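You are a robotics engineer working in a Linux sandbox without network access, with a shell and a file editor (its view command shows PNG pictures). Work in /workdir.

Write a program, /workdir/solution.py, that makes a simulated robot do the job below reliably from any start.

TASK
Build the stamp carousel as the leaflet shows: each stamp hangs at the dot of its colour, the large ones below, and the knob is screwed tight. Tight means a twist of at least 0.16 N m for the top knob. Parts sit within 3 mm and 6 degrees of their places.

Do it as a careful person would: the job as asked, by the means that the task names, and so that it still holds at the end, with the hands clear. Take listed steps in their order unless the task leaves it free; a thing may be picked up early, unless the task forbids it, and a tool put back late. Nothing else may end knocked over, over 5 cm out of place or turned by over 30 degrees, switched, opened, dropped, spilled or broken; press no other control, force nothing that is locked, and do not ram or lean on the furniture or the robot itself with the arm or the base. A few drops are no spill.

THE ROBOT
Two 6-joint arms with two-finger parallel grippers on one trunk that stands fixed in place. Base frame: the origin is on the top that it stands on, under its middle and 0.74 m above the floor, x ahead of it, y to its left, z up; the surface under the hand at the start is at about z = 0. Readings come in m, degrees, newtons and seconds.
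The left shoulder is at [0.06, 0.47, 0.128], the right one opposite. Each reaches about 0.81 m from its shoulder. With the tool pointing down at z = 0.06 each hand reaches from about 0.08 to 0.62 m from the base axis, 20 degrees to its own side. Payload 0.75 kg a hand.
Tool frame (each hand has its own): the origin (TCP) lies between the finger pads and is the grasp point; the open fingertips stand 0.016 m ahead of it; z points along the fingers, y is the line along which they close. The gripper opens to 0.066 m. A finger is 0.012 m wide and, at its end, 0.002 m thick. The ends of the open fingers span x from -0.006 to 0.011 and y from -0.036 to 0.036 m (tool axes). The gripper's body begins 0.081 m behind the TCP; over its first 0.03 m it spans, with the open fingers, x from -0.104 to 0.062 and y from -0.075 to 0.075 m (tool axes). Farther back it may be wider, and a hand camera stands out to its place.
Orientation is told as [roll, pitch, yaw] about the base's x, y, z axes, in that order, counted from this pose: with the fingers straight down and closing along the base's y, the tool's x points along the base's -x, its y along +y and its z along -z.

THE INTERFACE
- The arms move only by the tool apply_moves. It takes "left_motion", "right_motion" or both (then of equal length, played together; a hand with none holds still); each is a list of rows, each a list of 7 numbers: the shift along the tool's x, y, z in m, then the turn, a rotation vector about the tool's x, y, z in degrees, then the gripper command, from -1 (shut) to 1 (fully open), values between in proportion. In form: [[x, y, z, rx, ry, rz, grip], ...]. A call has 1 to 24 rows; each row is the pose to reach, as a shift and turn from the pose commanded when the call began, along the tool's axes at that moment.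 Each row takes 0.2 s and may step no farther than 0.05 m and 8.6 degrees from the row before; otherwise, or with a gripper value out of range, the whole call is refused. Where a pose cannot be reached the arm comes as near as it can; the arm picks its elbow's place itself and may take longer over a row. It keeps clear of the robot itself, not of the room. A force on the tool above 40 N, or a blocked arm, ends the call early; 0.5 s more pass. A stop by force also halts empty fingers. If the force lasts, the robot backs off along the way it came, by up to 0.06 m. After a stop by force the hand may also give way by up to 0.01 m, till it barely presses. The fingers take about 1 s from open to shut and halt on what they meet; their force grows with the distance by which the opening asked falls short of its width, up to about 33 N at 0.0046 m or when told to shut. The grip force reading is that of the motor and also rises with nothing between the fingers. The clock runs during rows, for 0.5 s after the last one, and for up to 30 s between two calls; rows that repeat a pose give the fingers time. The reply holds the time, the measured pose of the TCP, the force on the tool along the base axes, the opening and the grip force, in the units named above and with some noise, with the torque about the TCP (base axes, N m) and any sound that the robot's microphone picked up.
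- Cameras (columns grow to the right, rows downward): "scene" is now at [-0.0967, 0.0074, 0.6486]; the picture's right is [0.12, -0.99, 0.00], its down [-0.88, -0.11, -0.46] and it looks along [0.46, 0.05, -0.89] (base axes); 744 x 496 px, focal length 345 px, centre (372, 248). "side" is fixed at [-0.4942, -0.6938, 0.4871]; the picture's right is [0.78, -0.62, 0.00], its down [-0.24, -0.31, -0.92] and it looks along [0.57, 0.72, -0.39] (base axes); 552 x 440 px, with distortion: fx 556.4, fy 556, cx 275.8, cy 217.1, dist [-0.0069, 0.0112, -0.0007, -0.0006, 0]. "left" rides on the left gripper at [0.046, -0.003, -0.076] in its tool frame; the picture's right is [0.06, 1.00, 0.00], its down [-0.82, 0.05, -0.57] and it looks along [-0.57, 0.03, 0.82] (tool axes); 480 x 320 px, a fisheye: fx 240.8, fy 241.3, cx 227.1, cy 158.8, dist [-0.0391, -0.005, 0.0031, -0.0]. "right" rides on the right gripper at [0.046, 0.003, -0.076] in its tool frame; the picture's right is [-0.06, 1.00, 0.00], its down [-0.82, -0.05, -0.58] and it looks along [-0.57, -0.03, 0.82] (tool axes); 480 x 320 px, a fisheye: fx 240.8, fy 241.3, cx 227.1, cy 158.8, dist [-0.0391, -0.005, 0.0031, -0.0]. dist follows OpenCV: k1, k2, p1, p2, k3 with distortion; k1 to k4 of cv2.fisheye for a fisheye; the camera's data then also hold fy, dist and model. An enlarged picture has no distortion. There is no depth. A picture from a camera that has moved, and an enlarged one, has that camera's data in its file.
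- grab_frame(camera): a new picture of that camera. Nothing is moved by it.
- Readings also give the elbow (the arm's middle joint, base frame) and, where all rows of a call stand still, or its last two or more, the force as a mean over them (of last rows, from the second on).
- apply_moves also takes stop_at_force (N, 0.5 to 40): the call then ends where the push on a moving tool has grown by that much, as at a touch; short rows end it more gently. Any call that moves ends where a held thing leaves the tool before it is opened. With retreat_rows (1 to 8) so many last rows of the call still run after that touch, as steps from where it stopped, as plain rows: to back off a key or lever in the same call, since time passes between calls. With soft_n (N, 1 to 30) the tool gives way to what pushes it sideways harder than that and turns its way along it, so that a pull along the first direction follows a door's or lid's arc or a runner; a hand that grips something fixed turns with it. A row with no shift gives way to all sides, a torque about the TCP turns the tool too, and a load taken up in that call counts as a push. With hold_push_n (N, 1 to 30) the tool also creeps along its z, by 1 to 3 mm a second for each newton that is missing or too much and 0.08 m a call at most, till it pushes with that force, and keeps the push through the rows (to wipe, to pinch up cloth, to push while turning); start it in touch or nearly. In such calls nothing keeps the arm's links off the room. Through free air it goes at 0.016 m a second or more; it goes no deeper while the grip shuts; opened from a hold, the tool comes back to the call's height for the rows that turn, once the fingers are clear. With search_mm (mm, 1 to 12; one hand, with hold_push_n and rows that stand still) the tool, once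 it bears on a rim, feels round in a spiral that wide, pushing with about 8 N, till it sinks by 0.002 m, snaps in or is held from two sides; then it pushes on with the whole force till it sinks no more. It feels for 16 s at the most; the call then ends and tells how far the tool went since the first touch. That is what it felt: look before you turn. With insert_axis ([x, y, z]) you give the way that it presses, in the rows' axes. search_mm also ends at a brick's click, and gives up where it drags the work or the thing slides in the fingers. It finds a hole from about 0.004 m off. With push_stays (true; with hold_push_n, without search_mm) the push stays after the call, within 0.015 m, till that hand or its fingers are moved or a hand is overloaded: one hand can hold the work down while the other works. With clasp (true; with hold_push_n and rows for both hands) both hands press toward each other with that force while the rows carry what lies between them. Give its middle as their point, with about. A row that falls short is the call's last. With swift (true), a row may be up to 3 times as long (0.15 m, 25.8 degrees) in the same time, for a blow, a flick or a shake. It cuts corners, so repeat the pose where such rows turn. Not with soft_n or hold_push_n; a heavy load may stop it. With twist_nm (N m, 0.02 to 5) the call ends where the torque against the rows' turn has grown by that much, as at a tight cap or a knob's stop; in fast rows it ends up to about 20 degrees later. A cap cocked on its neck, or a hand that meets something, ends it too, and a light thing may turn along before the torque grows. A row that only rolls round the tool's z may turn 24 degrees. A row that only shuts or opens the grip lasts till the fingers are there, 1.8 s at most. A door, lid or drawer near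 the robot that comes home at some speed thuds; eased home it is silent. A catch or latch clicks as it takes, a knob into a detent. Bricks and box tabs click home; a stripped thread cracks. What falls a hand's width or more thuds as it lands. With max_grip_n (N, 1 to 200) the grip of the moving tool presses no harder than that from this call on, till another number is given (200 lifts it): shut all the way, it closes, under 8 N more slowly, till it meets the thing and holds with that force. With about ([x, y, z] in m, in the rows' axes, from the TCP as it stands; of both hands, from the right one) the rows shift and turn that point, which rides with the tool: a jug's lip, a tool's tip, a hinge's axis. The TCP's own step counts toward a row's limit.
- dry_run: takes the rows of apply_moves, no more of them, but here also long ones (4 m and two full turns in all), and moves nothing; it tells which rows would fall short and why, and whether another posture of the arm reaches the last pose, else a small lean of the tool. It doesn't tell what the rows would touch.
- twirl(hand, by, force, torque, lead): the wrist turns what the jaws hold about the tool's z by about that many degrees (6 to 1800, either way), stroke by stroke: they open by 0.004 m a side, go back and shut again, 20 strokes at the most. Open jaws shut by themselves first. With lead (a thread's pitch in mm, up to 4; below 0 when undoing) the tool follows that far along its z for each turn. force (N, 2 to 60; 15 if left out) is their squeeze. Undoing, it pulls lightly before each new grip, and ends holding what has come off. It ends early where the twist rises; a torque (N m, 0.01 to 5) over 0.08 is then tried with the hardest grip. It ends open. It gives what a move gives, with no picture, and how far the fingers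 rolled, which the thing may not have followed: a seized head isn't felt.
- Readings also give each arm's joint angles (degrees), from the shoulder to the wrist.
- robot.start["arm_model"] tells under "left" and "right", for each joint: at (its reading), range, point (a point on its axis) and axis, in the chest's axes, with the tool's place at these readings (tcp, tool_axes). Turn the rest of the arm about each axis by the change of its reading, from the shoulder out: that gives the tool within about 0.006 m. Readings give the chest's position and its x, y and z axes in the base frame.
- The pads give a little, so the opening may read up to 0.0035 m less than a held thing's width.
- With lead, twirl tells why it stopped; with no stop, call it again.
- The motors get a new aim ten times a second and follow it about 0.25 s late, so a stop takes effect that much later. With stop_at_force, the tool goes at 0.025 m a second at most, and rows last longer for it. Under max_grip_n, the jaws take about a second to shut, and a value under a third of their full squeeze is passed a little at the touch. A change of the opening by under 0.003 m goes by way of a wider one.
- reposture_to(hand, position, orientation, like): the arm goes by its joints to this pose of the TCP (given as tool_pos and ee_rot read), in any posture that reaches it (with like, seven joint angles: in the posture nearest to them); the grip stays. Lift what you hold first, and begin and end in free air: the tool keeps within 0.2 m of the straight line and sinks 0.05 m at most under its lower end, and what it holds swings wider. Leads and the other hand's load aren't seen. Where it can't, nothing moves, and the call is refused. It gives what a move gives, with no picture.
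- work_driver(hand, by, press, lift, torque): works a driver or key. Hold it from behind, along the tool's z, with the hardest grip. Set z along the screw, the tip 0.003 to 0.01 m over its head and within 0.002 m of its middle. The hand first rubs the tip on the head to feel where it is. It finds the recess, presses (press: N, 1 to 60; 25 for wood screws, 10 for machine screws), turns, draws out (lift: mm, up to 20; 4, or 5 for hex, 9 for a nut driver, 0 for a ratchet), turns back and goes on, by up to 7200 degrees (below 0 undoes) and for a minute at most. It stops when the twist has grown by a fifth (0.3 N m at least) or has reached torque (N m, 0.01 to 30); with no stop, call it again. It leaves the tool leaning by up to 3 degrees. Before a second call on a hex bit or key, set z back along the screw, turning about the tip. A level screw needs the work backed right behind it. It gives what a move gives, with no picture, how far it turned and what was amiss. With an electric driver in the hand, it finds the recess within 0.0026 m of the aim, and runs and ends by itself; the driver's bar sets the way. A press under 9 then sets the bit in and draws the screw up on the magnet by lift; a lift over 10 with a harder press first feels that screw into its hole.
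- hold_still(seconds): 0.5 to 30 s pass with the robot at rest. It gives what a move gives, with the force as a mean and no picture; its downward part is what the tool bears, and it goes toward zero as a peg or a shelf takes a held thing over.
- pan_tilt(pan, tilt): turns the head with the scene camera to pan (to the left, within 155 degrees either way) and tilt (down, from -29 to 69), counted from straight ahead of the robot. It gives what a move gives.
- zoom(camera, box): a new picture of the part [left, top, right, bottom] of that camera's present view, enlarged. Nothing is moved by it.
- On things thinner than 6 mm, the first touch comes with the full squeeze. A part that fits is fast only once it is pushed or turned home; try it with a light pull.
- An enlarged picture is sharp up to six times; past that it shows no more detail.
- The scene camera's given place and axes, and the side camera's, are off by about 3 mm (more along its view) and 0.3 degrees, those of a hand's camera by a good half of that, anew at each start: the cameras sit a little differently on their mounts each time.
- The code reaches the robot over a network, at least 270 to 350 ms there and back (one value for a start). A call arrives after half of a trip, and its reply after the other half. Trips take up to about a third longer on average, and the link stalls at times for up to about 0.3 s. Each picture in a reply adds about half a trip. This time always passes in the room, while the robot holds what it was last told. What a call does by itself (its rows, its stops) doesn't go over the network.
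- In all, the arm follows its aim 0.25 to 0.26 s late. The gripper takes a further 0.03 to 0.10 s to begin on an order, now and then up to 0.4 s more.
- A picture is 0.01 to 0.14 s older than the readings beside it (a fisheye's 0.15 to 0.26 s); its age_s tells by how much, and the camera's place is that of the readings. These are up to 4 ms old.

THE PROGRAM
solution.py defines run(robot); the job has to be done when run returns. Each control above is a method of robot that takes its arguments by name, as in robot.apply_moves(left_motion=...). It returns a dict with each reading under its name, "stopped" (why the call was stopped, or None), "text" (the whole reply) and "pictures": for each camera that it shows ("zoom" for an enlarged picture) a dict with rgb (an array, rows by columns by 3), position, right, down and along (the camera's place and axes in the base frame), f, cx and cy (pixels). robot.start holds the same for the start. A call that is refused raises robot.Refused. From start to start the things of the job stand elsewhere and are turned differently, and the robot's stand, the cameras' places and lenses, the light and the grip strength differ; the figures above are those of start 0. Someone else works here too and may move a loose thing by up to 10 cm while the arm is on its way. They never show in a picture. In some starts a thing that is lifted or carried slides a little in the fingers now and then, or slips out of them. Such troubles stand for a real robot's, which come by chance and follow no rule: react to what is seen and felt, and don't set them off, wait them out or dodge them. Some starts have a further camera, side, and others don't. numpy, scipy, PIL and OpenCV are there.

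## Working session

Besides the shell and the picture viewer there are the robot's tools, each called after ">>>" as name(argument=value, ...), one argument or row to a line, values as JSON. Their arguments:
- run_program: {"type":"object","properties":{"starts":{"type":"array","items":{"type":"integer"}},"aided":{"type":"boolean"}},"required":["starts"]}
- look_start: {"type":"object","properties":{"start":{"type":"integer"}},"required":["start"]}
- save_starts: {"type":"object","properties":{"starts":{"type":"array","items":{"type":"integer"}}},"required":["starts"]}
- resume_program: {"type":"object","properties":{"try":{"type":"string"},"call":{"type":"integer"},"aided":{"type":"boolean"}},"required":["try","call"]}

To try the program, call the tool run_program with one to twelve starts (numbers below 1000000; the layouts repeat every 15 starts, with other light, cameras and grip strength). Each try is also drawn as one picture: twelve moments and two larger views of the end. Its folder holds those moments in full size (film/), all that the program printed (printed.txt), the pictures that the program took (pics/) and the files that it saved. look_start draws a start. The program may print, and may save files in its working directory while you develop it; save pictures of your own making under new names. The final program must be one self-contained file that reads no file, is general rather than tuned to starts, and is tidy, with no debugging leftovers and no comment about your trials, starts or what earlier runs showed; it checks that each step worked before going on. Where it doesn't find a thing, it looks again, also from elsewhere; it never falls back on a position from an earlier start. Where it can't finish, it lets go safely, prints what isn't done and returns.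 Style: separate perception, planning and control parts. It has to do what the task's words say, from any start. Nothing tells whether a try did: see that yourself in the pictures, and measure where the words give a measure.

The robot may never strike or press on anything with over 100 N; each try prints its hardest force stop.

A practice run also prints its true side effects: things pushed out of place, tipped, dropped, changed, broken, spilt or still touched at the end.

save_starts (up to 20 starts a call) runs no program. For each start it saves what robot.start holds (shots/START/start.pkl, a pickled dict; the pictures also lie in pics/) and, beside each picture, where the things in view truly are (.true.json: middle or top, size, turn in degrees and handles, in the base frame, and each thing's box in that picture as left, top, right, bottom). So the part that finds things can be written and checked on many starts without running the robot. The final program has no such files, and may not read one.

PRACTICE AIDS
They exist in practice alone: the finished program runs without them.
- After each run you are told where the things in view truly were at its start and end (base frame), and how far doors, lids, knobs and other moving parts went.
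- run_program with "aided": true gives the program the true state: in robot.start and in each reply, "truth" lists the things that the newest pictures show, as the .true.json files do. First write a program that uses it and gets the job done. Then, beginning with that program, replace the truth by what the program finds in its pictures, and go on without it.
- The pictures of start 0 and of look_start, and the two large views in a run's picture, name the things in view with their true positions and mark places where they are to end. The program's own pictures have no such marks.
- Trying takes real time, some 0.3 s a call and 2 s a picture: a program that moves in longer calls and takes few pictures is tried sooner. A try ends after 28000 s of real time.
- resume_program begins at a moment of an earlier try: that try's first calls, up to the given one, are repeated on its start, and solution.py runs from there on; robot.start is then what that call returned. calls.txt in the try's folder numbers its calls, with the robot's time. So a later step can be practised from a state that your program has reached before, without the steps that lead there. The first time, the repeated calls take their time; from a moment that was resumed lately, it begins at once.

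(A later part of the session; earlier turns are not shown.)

```bash
cd /workdir && ls -la . src dev runs && cat mk && wc -l src/*.py dev/*.py
```

```text
.:
total 88
drwxr-xr-x  9 agent agent  4096 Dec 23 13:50 .
drwxr-xr-x 22 root  root   4096 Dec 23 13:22 ..
drwxr-xr-x  2 agent agent  4096 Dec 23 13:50 __pycache__
drwxr-xr-x  2 agent agent  4096 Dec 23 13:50 dev
-rwxr-xr-x  1 agent agent   108 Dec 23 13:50 mk
-rw-r--r--  1 agent agent   538 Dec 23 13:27 mont.py
drwxr-xr-x  2 agent agent  4096 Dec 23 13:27 pics
drwxr-xr-x 15 agent agent  4096 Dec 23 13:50 runs
drwxr-xr-x 17 agent agent  4096 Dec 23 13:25 shots
-rw-r--r--  1 agent agent 44184 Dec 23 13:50 solution.py
drwxr-xr-x  2 agent agent  4096 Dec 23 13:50 src
drwxr-xr-x  3 agent agent  4096 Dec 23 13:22 start0

dev:
total 152
drwxr-xr-x 2 agent agent  4096 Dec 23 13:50 .
drwxr-xr-x 9 agent agent  4096 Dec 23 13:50 ..
-rw-r--r-- 1 agent agent   589 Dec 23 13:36 an1.py
-rw-r--r-- 1 agent agent  1452 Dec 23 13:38 an2.py
-rw-r--r-- 1 agent agent  4022 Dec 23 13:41 an3.py
-rw-r--r-- 1 agent agent  1438 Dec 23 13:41 an4.py
-rw-r--r-- 1 agent agent  1312 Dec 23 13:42 an5.py
-rw-r--r-- 1 agent agent  1661 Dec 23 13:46 an6.py
-rw-r--r-- 1 agent agent   387 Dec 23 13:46 an7.py
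-rw-r--r-- 1 agent agent  1688 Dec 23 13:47 an8.py
-rw-r--r-- 1 agent agent  2856 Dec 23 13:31 base.py
-rw-r--r-- 1 agent agent 66224 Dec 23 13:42 cal.pkl
-rw-r--r-- 1 agent agent   839 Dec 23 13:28 e1.py
-rw-r--r-- 1 agent agent  1897 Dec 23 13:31 e2.py
-rw-r--r-- 1 agent agent  2192 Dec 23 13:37 e3.py
-rw-r--r-- 1 agent agent  1073 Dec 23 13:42 e4.py
-rw-r--r-- 1 agent agent  3841 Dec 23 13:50 e5.py
-rw-r--r-- 1 agent agent  3469 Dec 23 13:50 hook.py
-rw-r--r-- 1 agent agent  1461 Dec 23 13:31 kin.py
-rw-r--r-- 1 agent agent  2772 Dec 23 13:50 lib.py
-rw-r--r-- 1 agent agent   433 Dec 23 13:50 show.py
-rw-r--r-- 1 agent agent   703 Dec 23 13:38 ut.py

runs:
total 60
drwxr-xr-x 15 agent agent 4096 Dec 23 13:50 .
drwxr-xr-x  9 agent agent 4096 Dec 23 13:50 ..
drwxr-xr-x  4 agent agent 4096 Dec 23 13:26 002_start0
drwxr-xr-x  4 agent agent 4096 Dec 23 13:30 003_start0
drwxr-xr-x  4 agent agent 4096 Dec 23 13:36 004_start0
drwxr-xr-x  4 agent agent 4096 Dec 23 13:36 004_start1
drwxr-xr-x  4 agent agent 4096 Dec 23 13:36 004_start2
drwxr-xr-x  4 agent agent 4096 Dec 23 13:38 005_start0
drwxr-xr-x  4 agent agent 4096 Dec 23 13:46 006_start0
drwxr-xr-x  4 agent agent 4096 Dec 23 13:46 006_start1
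drwxr-xr-x  4 agent agent 4096 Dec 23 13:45 006_start2
drwxr-xr-x  4 agent agent 4096 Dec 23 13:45 006_start3
drwxr-xr-x  4 agent agent 4096 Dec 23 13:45 006_start4
drwxr-xr-x  4 agent agent 4096 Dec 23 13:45 006_start6
drwxr-xr-x  4 agent agent 4096 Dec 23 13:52 007_start1

src:
total 52
drwxr-xr-x 2 agent agent  4096 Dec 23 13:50 .
drwxr-xr-x 9 agent agent  4096 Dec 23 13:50 ..
-rw-r--r-- 1 agent agent  3097 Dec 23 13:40 10_geometry.py
-rw-r--r-- 1 agent agent  2922 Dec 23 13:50 20_chain.py
-rw-r--r-- 1 agent agent  6827 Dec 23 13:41 30_shapes.py
-rw-r--r-- 1 agent agent  3132 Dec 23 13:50 35_parts.py
-rw-r--r-- 1 agent agent 11699 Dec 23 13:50 40_views.py
-rw-r--r-- 1 agent agent  9197 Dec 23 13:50 70_arm.py
#!/bin/bash
cd /workdir; cat src/*.py $1 dev/hook.py > solution.py; python3 -m py_compile solution.py; date
  122 src/10_geometry.py
   57 src/20_chain.py
  145 src/30_shapes.py
   72 src/35_parts.py
  236 src/40_views.py
  216 src/70_arm.py
   11 dev/an1.py
   21 dev/an2.py
   52 dev/an3.py
   24 dev/an4.py
   22 dev/an5.py
   26 dev/an6.py
   10 dev/an7.py
   31 dev/an8.py
   51 dev/base.py
   23 dev/e1.py
   37 dev/e2.py
   29 dev/e3.py
   19 dev/e4.py
   50 dev/e5.py
   61 dev/hook.py
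   31 dev/kin.py
   56 dev/lib.py
    7 dev/show.py
   13 dev/ut.py
 1422 total
```

```bash
cd /workdir && cat src/10_geometry.py src/20_chain.py src/30_shapes.py
```

```text
import itertools

import cv2
import numpy as np
from scipy.optimize import linear_sum_assignment
from scipy.spatial.transform import Rotation

# =============================================================================
# Geometry
# =============================================================================

MM = 1e-3
DEG = np.pi / 180
UP = np.array([0.0, 0.0, 1.0])
TOOL_DOWN = np.diag([-1.0, 1.0, -1.0])
norm = np.linalg.norm


def unit(v):
    v = np.asarray(v, float)
    return v / np.maximum(norm(v, axis=-1, keepdims=True), 1e-12)


def skew(v):
    return np.array([[0, -v[2], v[1]], [v[2], 0, -v[0]], [-v[1], v[0], 0]])


def turn(v):
    """Rotation matrix of a rotation vector."""
    angle = norm(v)
    if angle < 1e-12:
        return np.eye(3)
    k = skew(np.asarray(v) / angle)
    return np.eye(3) + np.sin(angle) * k + (1 - np.cos(angle)) * k @ k


def rotvec(R):
    return Rotation.from_matrix(R).as_rotvec()


def swing(a, b):
    """Rotation vector of the shortest turn that takes direction a to b."""
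    c = np.cross(a, b)
    return unit(c) * np.arctan2(norm(c), np.dot(a, b))


def wrap(angle):
    return (angle + np.pi) % (2 * np.pi) - np.pi


def heading(angle):
    return np.array([np.cos(angle), np.sin(angle), 0.0])


def bearing(v):
    return float(np.arctan2(v[1], v[0]))


def flat(v):
    return np.asarray(v) * [1, 1, 0]


def leaning(towards, lean):
    """Tool axes with level jaws and the fingers leaning from straight down to a bearing."""
    return turn(UP * towards) @ turn([0, -lean, 0]) @ TOOL_DOWN


def spread(shift, angle):
    """Covariance of a pose from standard deviations in mm and degrees."""
    return np.diag(np.r_[np.ones(3) * shift * MM, np.ones(3) * angle * DEG] ** 2)


class Pose:
    """A rigid placement: position p and axes R."""

    def __init__(self, p=(0, 0, 0), R=None):
        self.p = np.array(p, float)
        self.R = np.eye(3) if R is None else np.array(R, float)

    def __call__(self, points):
        return np.asarray(points) @ self.R.T + self.p

    def __matmul__(self, other):
        return Pose(self(other.p), self.R @ other.R)

    def __add__(self, shift):
        return Pose(self.p + shift, self.R)

    def inv(self):
        return Pose(-self.R.T @ self.p, self.R.T)

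    def moved(self, step):
        """This pose after a shift and a turn about its origin, both in outer axes."""
        return Pose(self.p + step[:3], turn(step[3:]) @ self.R)

    def step_to(self, other):
        return np.r_[other.p - self.p, rotvec(other.R @ self.R.T)]

    def turned(self, v, about):
        R = turn(v)
        return Pose(about + R @ (self.p - about), R @ self.R)

    @property
    def axis(self):
        return self.R[:, 2]

    @property
    def tilt(self):
        return float(np.arccos(np.clip(self.R[2, 2], -1, 1)))

    @property
    def yaw(self):
        return bearing(self.R[:, 0])


def carry_twist(origin, to):
    """Matrix that restates a small shift and turn about one point as one about another."""
    A = np.eye(6)
    A[:3, 3:] = -skew(np.asarray(to) - origin)
    return A


class Chain:
    """Kinematics of one arm: waist, shoulder, elbow, forearm roll, wrist bend and wrist roll."""

    def __init__(self, start, hand):
        model = start["arm_model"][hand]
        shoulder, elbow, wrist = (np.array(model["point"][k]) for k in (1, 3, 5))
        self.shoulder = shoulder + start["chest position"]
        self.upper, self.fore = norm(elbow - shoulder), norm(wrist - elbow)
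        self.hand = norm(model["tcp"] - wrist)
        ahead = np.cross(model["axis"][1], UP)
        self.crook = (np.arctan2((elbow - shoulder) @ ahead, (elbow - shoulder)[2])
                      - model["at"][1] * DEG)
        self.limits = np.array(model["range"])[[0, 1, 3, 4, 5, 6]] * DEG

    def links(self, q):
        """The tool's pose, and each joint's axis with a point on it."""
        waist = turn(UP * q[0])
        elbow = self.shoulder + self.upper * waist @ turn([0, q[1] + self.crook, 0])[:, 2]
        fore = waist @ turn([0, q[1] + q[2], 0]) @ turn(UP * q[3])
        wrist = elbow + self.fore * fore[:, 2]
        R = fore @ turn([0, q[4], 0]) @ turn(UP * q[5])
        axes = np.array([UP, waist[:, 1], waist[:, 1], fore[:, 2], fore[:, 1], R[:, 2]])
        points = np.array([self.shoulder, self.shoulder, elbow, wrist, wrist, wrist])
        return Pose(wrist + self.hand * R[:, 2], R), axes, points

    def pose(self, q):
        return self.links(q)[0]

    def jacobian(self, q):
        pose, axes, points = self.links(q)
        return np.vstack([np.cross(axes, pose.p - points).T, axes.T])

    def stretch(self, pose):
        """The share of the arm's full reach that a pose takes."""
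        return norm(pose.p - self.hand * pose.axis - self.shoulder) / (self.upper + self.fore)

    def joints(self, pose):
        """Joint angles for a pose, with the elbow up and the forearm rolled the least."""
        d = pose.p - self.hand * pose.axis - self.shoulder
        a, b, c = self.upper, self.fore, norm(d)
        lift = np.arccos(np.clip((a * a + c * c - b * b) / (2 * a * c), -1, 1))
        bend = np.arccos(np.clip((c * c - a * a - b * b) / (2 * a * b), -1, 1))
        q = [bearing(d), np.arctan2(norm(d[:2]), d[2]) - lift - self.crook, bend + self.crook]
        W = (turn(UP * q[0]) @ turn([0, q[1] + q[2], 0])).T @ pose.R
        side = 1 if W[0, 2] >= 0 else -1
        return np.array([*q, np.arctan2(side * W[1, 2], side * W[0, 2]),
                         side * np.arccos(np.clip(W[2, 2], -1, 1)),
                         np.arctan2(side * W[2, 1], -side * W[2, 0])])

    def loads(self, q):
        """Roughly the torque of the arm's own weight on each joint, in N m."""
        pose, axes, points = self.links(q)
        weights = [(6.0, points[2], 1), (8.0, points[3], 2), (3.4, pose.p, 5)]
        return np.array([sum(axes[j] @ np.cross(at - points[j], -w * UP)
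                             for w, at, last in weights if j <= last) for j in range(6)])


# =============================================================================
# Perception: shapes and the edges that they show
# =============================================================================


class Lathe:
    """A convex turned solid about z, from its (radius, height) profile in mm, bottom to top."""

    def __init__(self, profile, pitch=1.2):
        self.r, self.z = np.array(profile, float).T * MM
        self.pitch = pitch * MM

    def edges(self, eye):
        """Points of the outline as seen from eye, and the outline's direction at them."""
        r = np.r_[0, self.r, 0]
        z = np.r_[self.z[0], self.z, self.z[-1]]
        nr, nz = np.diff(z), -np.diff(r)
        reach = np.maximum(nr * np.hypot(eye[0], eye[1]), 1e-12)
        half = np.arccos(np.clip((nr * r[:-1] + nz * (z[:-1] - eye[2])) / reach, -1, 1))
        r, z, half = np.repeat(self.r, 2), np.repeat(self.z, 2), np.repeat(half, 2)[1:-1]
        along = np.r_[0, np.cumsum(norm([np.diff(r), np.diff(z), r[1:] * np.diff(half)], axis=0))]
        count = max(4, int(along[-1] / self.pitch))
        at = (np.arange(count) + 0.5) * along[-1] / count
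        at = at[np.sin(np.interp(at, along, half)) > 1e-6]

        def trace(s, side):
            angle = bearing(eye) + side * np.interp(s, along, half)
            radius = np.interp(s, along, r)
            return np.c_[radius * np.cos(angle), radius * np.sin(angle), np.interp(s, along, z)]

        points = [trace(at, side) for side in (1, -1)]
        ways = [side * (trace(at + 1e-4, side) - trace(at - 1e-4, side)) for side in (1, -1)]
        return np.vstack(points), unit(np.vstack(ways))

    def hides(self, points, eye, margin=0.4 * MM):
        """Which points lie behind this solid."""
        d = eye - points
        dz = np.where(np.abs(d[:, 2]) < 1e-9, 1e-9, d[:, 2])
        a, b = (self.z[0] - points[:, 2]) / dz, (self.z[-1] - points[:, 2]) / dz
        first, last = np.maximum(np.minimum(a, b), 0), np.minimum(np.maximum(a, b), 1)
        nearest = -(points[:, :2] * d[:, :2]).sum(1) / np.maximum((d[:, :2] ** 2).sum(1), 1e-12)
        tries = [nearest] + [(z - points[:, 2]) / dz for z in self.z]
        q = points + np.clip(tries, first, np.maximum(first, last))[..., None] * d
        inside = np.hypot(q[..., 0], q[..., 1]) < np.interp(q[..., 2], self.z, self.r) + margin
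        return inside.any(0) & (last > first + 1e-4)


class Curve:
    """A fixed edge, such as a printed dot or the mouth of a bore, seen from its +z side."""

    def __init__(self, points, ways, one_sided=True):
        self.points, self.ways, self.one_sided = points, unit(ways), one_sided

    def edges(self, eye):
        if self.one_sided and unit(eye - self.points[0])[2] < 0.08:
            return self.points[:0], self.ways[:0]
        return self.points, self.ways

    @staticmethod
    def hides(points, eye):
        return np.zeros(len(points), bool)


def ring(radius, z, centre=(0, 0), pitch=1.2):
    angle = np.linspace(0, 2 * np.pi, max(12, int(2 * np.pi * radius / pitch)), endpoint=False)
    c, s = np.cos(angle), np.sin(angle)
    return Curve(np.c_[centre[0] + radius * c, centre[1] + radius * s, 0 * c + z] * MM,
                 np.c_[-s, c, 0 * c])


def polyline(corners, pitch=1.2):
    """Evenly spaced points and directions along corners given in mm."""
    points, ways = [], []
    for a, b in itertools.pairwise(np.array(corners, float)):
        count = max(1, round(norm(b - a) / pitch))
        points += [a + (b - a) * (k + 0.5) / count for k in range(count)]
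        ways += [b - a] * count
    return np.array(points) * MM, unit(ways)


class Plate:
    """The slotted disc of a wheel."""

    def __init__(self, radius, slots, seat, thick, half_slot, flare, half_mouth):
        self.radius, self.slots, self.seat = radius * MM, slots, seat * MM
        self.thick, self.half_slot = thick * MM, half_slot * MM
        mouth = np.sqrt(radius ** 2 - half_mouth ** 2)
        corners = [(mouth, -half_mouth), (radius - flare, -half_slot)]
        corners += [(seat - half_slot * np.sin(a), -half_slot * np.cos(a))
                    for a in np.linspace(0, np.pi, 11)]
        corners += [(radius - flare, half_slot)]
        start = np.arcsin(half_mouth / radius)
        corners += [(radius * np.cos(a), radius * np.sin(a))
                    for a in np.linspace(start, 2 * np.pi / slots - start, 25)]
        points, ways = polyline([(x, y, thick) for x, y in corners], 1.6)
        turns = [turn(UP * 2 * np.pi * k / slots) for k in range(slots)]
        self.points = np.vstack([points @ R.T for R in turns])
        self.ways = np.vstack([ways @ R.T for R in turns])

    def edges(self, eye):
        """The upper edge where the side wall is out of sight, and both edges where it shows."""
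        facing = (np.cross(self.ways, UP) * unit(eye - self.points)).sum(1)
        lower = self.points - UP * self.thick
        upper_seen = (facing < 0) | (facing > 0.35)
        lower_seen = (facing >= 0) & ~self.hides(lower, eye)
        return (np.vstack([self.points[upper_seen], lower[lower_seen]]),
                np.vstack([self.ways[upper_seen], self.ways[lower_seen]]))

    def hides(self, points, eye):
        d = eye - points
        hidden = np.zeros(len(points), bool)
        for z in (0, self.thick):
            t = (z - points[:, 2]) / np.where(np.abs(d[:, 2]) < 1e-9, 1e-9, d[:, 2])
            q = points + t[:, None] * d
            r = np.hypot(q[:, 0], q[:, 1])
            angle = wrap(np.arctan2(q[:, 1], q[:, 0]) * self.slots) / self.slots
            in_slot = np.hypot(np.minimum(r * np.cos(angle) - self.seat, 0),
                               r * np.sin(angle)) < self.half_slot
            near_mouth = (r > self.radius - 6 * MM) & (np.abs(r * np.sin(angle)) < 7 * MM)
            hidden |= (t > 1e-4) & (t < 1) & (r < self.radius) & ~in_slot & ~near_mouth
        return hidden


class Shape:
    """A rigid thing made of named pieces that hide one another."""

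    def __init__(self, **pieces):
        self.pieces = pieces

    def edges(self, eye, only=None):
        """Visible edge points, their directions and the names of their pieces."""
        found = [(name, *piece.edges(eye)) for name, piece in self.pieces.items()
                 if only is None or name in only]
        points = np.vstack([f[1] for f in found])
        ways = np.vstack([f[2] for f in found])
        names = np.concatenate([np.full(len(f[1]), f[0], object) for f in found])
        seen = np.ones(len(points), bool)
        for name, piece in self.pieces.items():
            seen &= (names == name) | ~piece.hides(points, eye)
        return points[seen], ways[seen], names[seen]

    def hides(self, points, eye):
        return np.any([piece.hides(points, eye) for piece in self.pieces.values()], axis=0)
```

```bash
cd /workdir && cat src/35_parts.py src/40_views.py
```

```text
def dome(radius, z, flat_radius, top):
    return [(flat_radius + (radius - flat_radius) * np.cos(a), z + (top - z) * np.sin(a))
            for a in np.linspace(0, np.pi / 2, 5)]


def stamp_shape(head, base):
    return Shape(head=Lathe([(head - 0.5, 33.5), (head, 34), *dome(head, 48.2, head - 4.2, 52.3),
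                             (0.1, 53)]),
                 neck=Lathe([(4, 14.2), (4, 33.5)]),
                 base=Lathe([(base, 3), (base, 11.3), (base - 1.2, 12.6), (4, 14.2)]),
                 sole=Lathe([(base - 1, 0), (base - 1, 3)]))


def sleeve_shape(length):
    return Shape(tube=Lathe([(9.4, 0), (9.9, 0.5), (9.9, length - 0.5), (9.4, length)]),
                 bore=ring(5.15, length))


def wheel_shape(radius, slots, seat, dot_circle, dot):
    dots = {f"dot{k}": ring(dot, 4, dot_circle * heading(2 * np.pi * k / slots), 1.6)
            for k in range(slots)}
    return Shape(plate=Plate(radius, slots, seat, 4, 4.55, 5.3, 6.75),
                 hub=Lathe([(9.75, 4), (9.75, 20)]), bore=ring(5.15, 20), **dots)


LARGE_STAMP = stamp_shape(11.4, 16)
SMALL_STAMP = stamp_shape(8.4, 10)
SHORT_SLEEVE = sleeve_shape(48)
LONG_SLEEVE = sleeve_shape(58)
LARGE_WHEEL = wheel_shape(82, 8, 66.75, 46.2, 7.55)
SMALL_WHEEL = wheel_shape(50, 5, 37.75, 23.2, 5.55)
KNOB = Shape(stem=Lathe([(8.4, 0), (8.9, 0.5), (8.9, 13.4)]),
             cap=Lathe([(9.4, 13.4), (13.8, 17.5), *dome(13.8, 26.1, 10.6, 30.4), (0.1, 31)]))
FOOT = Shape(disc=Lathe([(62, 0), (62, 7.6), (60.5, 9.1), (40, 14), (16, 18)], 3),
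             collar=Lathe([(16, 18), (14, 22)], 2),
             post=Lathe([(5, 22), (5, 168), (4, 169)], 2),
             thread=Lathe([(4, 169), (4, 180), (3, 181)], 0.6),
             tip=ring(3, 181, pitch=0.6))


class Fingers:
    """Both fingers at an opening, in the tool's frame, as their hand's camera sees them."""

    CORNERS = np.array([(-22.3, 5.79, -42), (-1.42, -0.05, 15.67), (6.07, 0, 15.71),
                        (8.36, 1.45, 16), (16, 18.26, -22)])

    def __init__(self, width):
        self.sides = [(self.CORNERS + [0, width / 2 / MM, 0]) * [1, side, 1] for side in (1, -1)]

    def edges(self, eye, only=None):
        lines = [polyline(part, 1.5) for c in self.sides for part in (c[:3], c[3:])]
        points = np.vstack([line[0] for line in lines])
        return points, np.vstack([line[1] for line in lines]), np.full(len(points), "finger")

    def hides(self, points, eye):
        hidden = np.zeros(len(points), bool)
        for corners in self.sides:
            c = corners * MM - eye
            walls = unit(np.cross(c[[0, 1, 3]], c[[1, 2, 4]]))
            walls *= np.sign(walls @ (c[0] + c[4]))[:, None]
            hidden |= (unit(points - eye) @ walls.T > -0.012).all(1)
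        return hidden & ((np.abs(points[:, 1]) > self.sides[0][2, 1] * MM - 2 * MM)
                         | (points[:, 2] > 0.01) | (points[:, 0] < 0))


class Body:
    """A thing of the job: its shape, where it is believed to be and how surely."""

    def __init__(self, name, shape, pose=None, cov=None):
        self.name, self.shape, self.pose, self.cov = name, shape, pose, cov


# =============================================================================
# Perception: pictures, and fitting shapes to their edges
# =============================================================================


class View:
    """A picture with its lens, and the camera's pose (x right, y down, z ahead)."""

    def __init__(self, picture, pose=None):
        self.rgb = np.ascontiguousarray(picture["rgb"], np.uint8)
        self.size = np.array(self.rgb.shape[1::-1])
        self.focal = np.array([picture["f"], picture.get("fy", picture["f"])])
        self.centre = np.array([picture["cx"], picture["cy"]])
        self.fisheye = picture["dist"] if picture.get("model") == "fisheye" else None
        axes = np.c_[picture["right"], picture["down"], picture["along"]]
        self.told = Pose(picture["position"], Rotation.from_matrix(axes).as_matrix())
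        self.pose = pose or self.told
        self._tones = self._ridges = None

    def project(self, points):
        """Array coordinates (column, row) of points."""
        q = (np.asarray(points) - self.pose.p) @ self.pose.R
        if self.fisheye is None:
            plane = q[..., :2] / np.maximum(q[..., 2:], 1e-4)
        else:
            angle = np.arctan2(norm(q[..., :2], axis=-1, keepdims=True), q[..., 2:])
            plane = unit(q[..., :2]) * angle * np.polyval([*self.fisheye[::-1], 1], angle ** 2)
        return plane * self.focal + self.centre - 0.5

    def rays(self, pixels):
        plane = (np.asarray(pixels, float) + 0.5 - self.centre) / self.focal
        if self.fisheye is not None:
            bent = angle = norm(plane, axis=-1, keepdims=True)
            for _ in range(6):
                angle = bent / np.polyval([*self.fisheye[::-1], 1], angle ** 2)
            plane = unit(plane) * np.tan(np.minimum(angle, 1.5))
        return unit(np.concatenate([plane, np.ones_like(plane[..., :1])], -1)) @ self.pose.R.T

    def on_level(self, pixels, z):
        rays = self.rays(pixels)
        return self.pose.p + rays * (z - self.pose.p[2]) / rays[..., 2:]

    def shows(self, pixels, border=3):
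        return ((pixels > border) & (pixels < self.size - 1 - border)).all(-1)

    @property
    def tones(self):
        """The picture in Lab, with colour weighted up against shading."""
        if self._tones is None:
            lab = cv2.cvtColor(self.rgb.astype(np.float32) / 255, cv2.COLOR_RGB2Lab)
            self._tones = cv2.GaussianBlur(lab * np.float32([1, 1.4, 1.4]), (0, 0), 0.8)
        return self._tones

    @property
    def ridges(self):
        """Thin edges as a field of doubled angles, of nearly equal weight, weak or strong."""
        if self._ridges is None:
            soft = cv2.GaussianBlur(self.tones, (0, 0), 0.8)
            gx, gy = (cv2.Sobel(soft, cv2.CV_32F, *d, scale=1 / 8) for d in ((1, 0), (0, 1)))
            xx, xy, yy = (gx * gx).sum(2), (gx * gy).sum(2), (gy * gy).sum(2)
            power = xx + yy
            angle = 0.5 * np.arctan2(2 * xy, xx - yy)
            u, v = np.meshgrid(*(np.arange(n, dtype=np.float32) for n in self.size))
            beside = [cv2.remap(power, u + k * np.cos(angle), v + k * np.sin(angle),
                                cv2.INTER_LINEAR) for k in (-1, 1, -3, 3)]
            crest = (power >= beside[0]) & (power >= beside[1])
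            weight = crest / (power + beside[2] + beside[3] + 0.4)
            self._ridges = np.dstack([(xx - yy) * weight, 2 * xy * weight]).astype(np.float32)
        return self._ridges


def sample(image, pixels):
    """Image values at an array of (column, row) positions."""
    pixels = np.asarray(pixels, np.float32)
    grid = pixels.reshape(len(pixels), -1, 2)
    values = cv2.remap(image, grid, None, cv2.INTER_LINEAR, borderMode=cv2.BORDER_REPLICATE)
    return values.reshape(pixels.shape[:-1] + image.shape[2:])


class Outline:
    """The edges that things should show in a view: points, pixels and normals in the picture.

    Things are (shape, pose) or (shape, pose, names of pieces); screens are (shape, pose) that
    only hide.
    """

    def __init__(self, view, things, screens=()):
        points, ways, names, owners = [], [], [], []
        for k, (shape, pose, *only) in enumerate(things):
            p, w, n = shape.edges(pose.inv()(view.pose.p), *only)
            points.append(pose(p))
            ways.append(w @ pose.R.T)
            names.append(n)
            owners.append(np.full(len(p), k))
        points, ways, owners = np.vstack(points), np.vstack(ways), np.concatenate(owners)
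        keep = np.flatnonzero(view.shows(view.project(points)))
        for k, (shape, pose, *_) in enumerate([*things, *screens]):
            others = keep[owners[keep] != k]
            if len(others):
                back = pose.inv()
                keep = np.setdiff1d(keep, others[shape.hides(back(points[others]),
                                                             back(view.pose.p))])
        self.points, self.owners = points[keep], owners[keep]
        self.names = np.concatenate(names)[keep]
        self.pixels = view.project(self.points)
        self.ways = unit(view.project(self.points + 1e-4 * ways[keep]) - self.pixels)
        self.normals = self.ways[:, ::-1] * [-1, 1]

    def __len__(self):
        return len(self.points)

    def best_shifts(self, view, reach, blur, count):
        """The shifts in pixels, within reach, that lay this outline best on the edges."""
        field = cv2.GaussianBlur(view.ridges, (0, 0), blur)
        stride = max(1, int(blur * 0.8))
        n = int(reach / stride) + 1
        pad = n * stride
        field = cv2.copyMakeBorder(field, pad, pad, pad, pad, cv2.BORDER_CONSTANT)
        score = np.zeros((2 * n + 1, 2 * n + 1), np.float32)
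        every = max(1, len(self) // 400)
        for (u, v), (nx, ny) in zip(np.rint(self.pixels[::every]).astype(int),
                                    self.normals[::every]):
            window = field[v:v + 2 * pad + 1:stride, u:u + 2 * pad + 1:stride]
            score += np.maximum(window @ np.float32([nx * nx - ny * ny, 2 * nx * ny]), 0)
        shifts = np.dstack(np.meshgrid(*[np.arange(-n, n + 1) * stride] * 2))
        score *= np.maximum(1 - 0.2 * (norm(shifts, axis=2) / pad) ** 2, 0)
        peaks = score >= cv2.dilate(score, np.ones((5, 5)))
        order = np.argsort(-score[peaks])[:count]
        return shifts[peaks][order[score[peaks][order] >= 0.7 * score.max()]]

    def offsets(self, view, reach):
        """For each point the distance along its normal to the likeliest edge, and its weight."""
        steps = np.arange(-int(reach) - 3, int(reach) + 4)
        across = self.pixels[:, None] + steps[:, None] * self.normals[:, None]
        lanes = [sample(view.tones, across + k * self.ways[:, None]) for k in (-1.3, 0, 1.3)]
        mean = sum(lanes) / 3
        slope = norm(mean[:, 2:] - mean[:, :-2], axis=2) / 2
        askew = norm(lanes[2] - lanes[0], axis=2)[:, 2:-2] / 2.6
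        left, mid, right = slope[:, :-2], slope[:, 1:-1], slope[:, 2:]
        bend = np.maximum(2 * mid - left - right, 1e-6)
        place = steps[2:-2] + np.clip(0.5 * (right - left) / bend, -0.5, 0.5)
        crest = (mid >= left) & (mid >= right) & (askew < 0.5 * mid + 0.1)
        sure = crest * mid ** 2 / (mid ** 2 + 0.7) * bend / (bend + 0.15)
        best = np.argmax(sure * mid ** 0.25 * np.exp(-(place / reach) ** 2), axis=1)
        rows = np.arange(len(best))
        return place[rows, best], sure[rows, best]


class Fit:
    """A pose found from edges: its covariance, and the share of the outline that was seen."""

    def __init__(self, pose, cov, info=None, outline=None, hits=None):
        self.pose, self.cov, self.info, self.outline, self.hits = pose, cov, info, outline, hits
        self.support = 0.0 if hits is None else float(hits.sum())
        self.share = self.support / len(hits) if self.support else 0.0

    def share_of(self, name):
        if self.hits is None or not (self.outline.names == name).any():
            return 0.0
        return float(self.hits[self.outline.names == name].mean())


def pixel_slopes(view, points, origin):
    """How the pixels of points move with a shift and a turn about origin: (n, 2, 6)."""
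    base = view.project(points)
    by_shift = np.stack([(view.project(points + 1e-5 * e) - base) / 1e-5 for e in np.eye(3)], 2)
    return np.concatenate([by_shift, np.cross((points - origin)[:, None], by_shift)], 2)


def fit_pose(view, things, guess, cov, screens=(), tries=3):
    """Finds the pose of a frame from the edges of things that are fixed in it.

    guess and cov are what is known beforehand; things are placed in that frame, screens outside.
    """
    prior = np.linalg.inv(cov)

    def outline_at(step):
        pose = guess.moved(step)
        return Outline(view, [(s, pose @ p, *only) for s, p, *only in things], screens)

    def settle(step, reach):
        while True:
            outline = outline_at(step)
            if len(outline) < 10:
                return Fit(guess, cov)
            offset, sure = outline.offsets(view, reach)
            rows = np.einsum("ni,nij->nj", outline.normals,
                             pixel_slopes(view, outline.points, guess.p + step[:3]))
            change = np.zeros(6)
            for width in (0.7 * reach, 0.45 * reach, 0.3 * reach, 0.3 * reach):
                miss = offset - rows @ change
                weight = sure / (1 + (miss / width) ** 2) ** 2
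                info = (rows.T * weight) @ rows / max(1, weight.sum() / 25) / (0.4 * reach) ** 2
                change += np.linalg.solve(info + prior, info_times(rows, weight, miss, reach)
                                          - prior @ (step + change))
            step = step + change
            if reach <= 2:
                hits = (np.abs(offset - rows @ change) < 1.3) * np.minimum(1, 2 * sure)
                return Fit(guess.moved(step), np.linalg.inv(info + prior), info, outline, hits)
            reach = max(2, reach * 0.72)

    def info_times(rows, weight, miss, reach):
        return rows.T @ (weight * miss) / max(1, weight.sum() / 25) / (0.4 * reach) ** 2

    outline = outline_at(np.zeros(6))
    if len(outline) < 10:
        return Fit(guess, cov)
    slopes = pixel_slopes(view, outline.points, guess.p)
    whole = slopes.mean(0)
    doubt = whole @ cov @ whole.T + np.eye(2)
    gain = cov @ whole.T @ np.linalg.inv(doubt)
    rows = np.einsum("ni,nij->nj", outline.normals, slopes)
    warp = np.sqrt(np.einsum("ni,ij,nj->n", rows, cov - gain @ whole @ cov, rows).mean())
    reach = min(3 * np.sqrt(np.linalg.eigvalsh(doubt)[-1]), 160)
    best, best_merit = Fit(guess, cov), 0
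    for shift in outline.best_shifts(view, reach, np.clip(0.7 * warp, 1.5, 4), tries):
        fit = settle(gain @ shift, np.clip(3 * warp, 5, 16))
        step = guess.step_to(fit.pose)
        merit = fit.support / (1 + step @ prior @ step / 100)
        if merit > best_merit:
            best, best_merit = fit, merit
    return best


def box_round(view, points, margin, aspect):
    """The box of a whole picture that shows points with margin metres round them."""
    points = np.atleast_2d(points)
    pixels = view.project(points) + 0.5
    pad = margin * view.focal[0] / norm(points - view.pose.p, axis=1, keepdims=True)
    low, high = (np.clip(p, 0, view.size) for p in ((pixels - pad).min(0), (pixels + pad).max(0)))
    half = np.array([aspect, 1]) * np.clip(((high - low) / [aspect, 1]).max() / 2,
                                           view.size[1] / 12, view.size[1] / 2)
    middle = np.clip((low + high) / 2, half, view.size - half)
    return [int(round(x)) for x in (*(middle - half), *(middle + half))]
```

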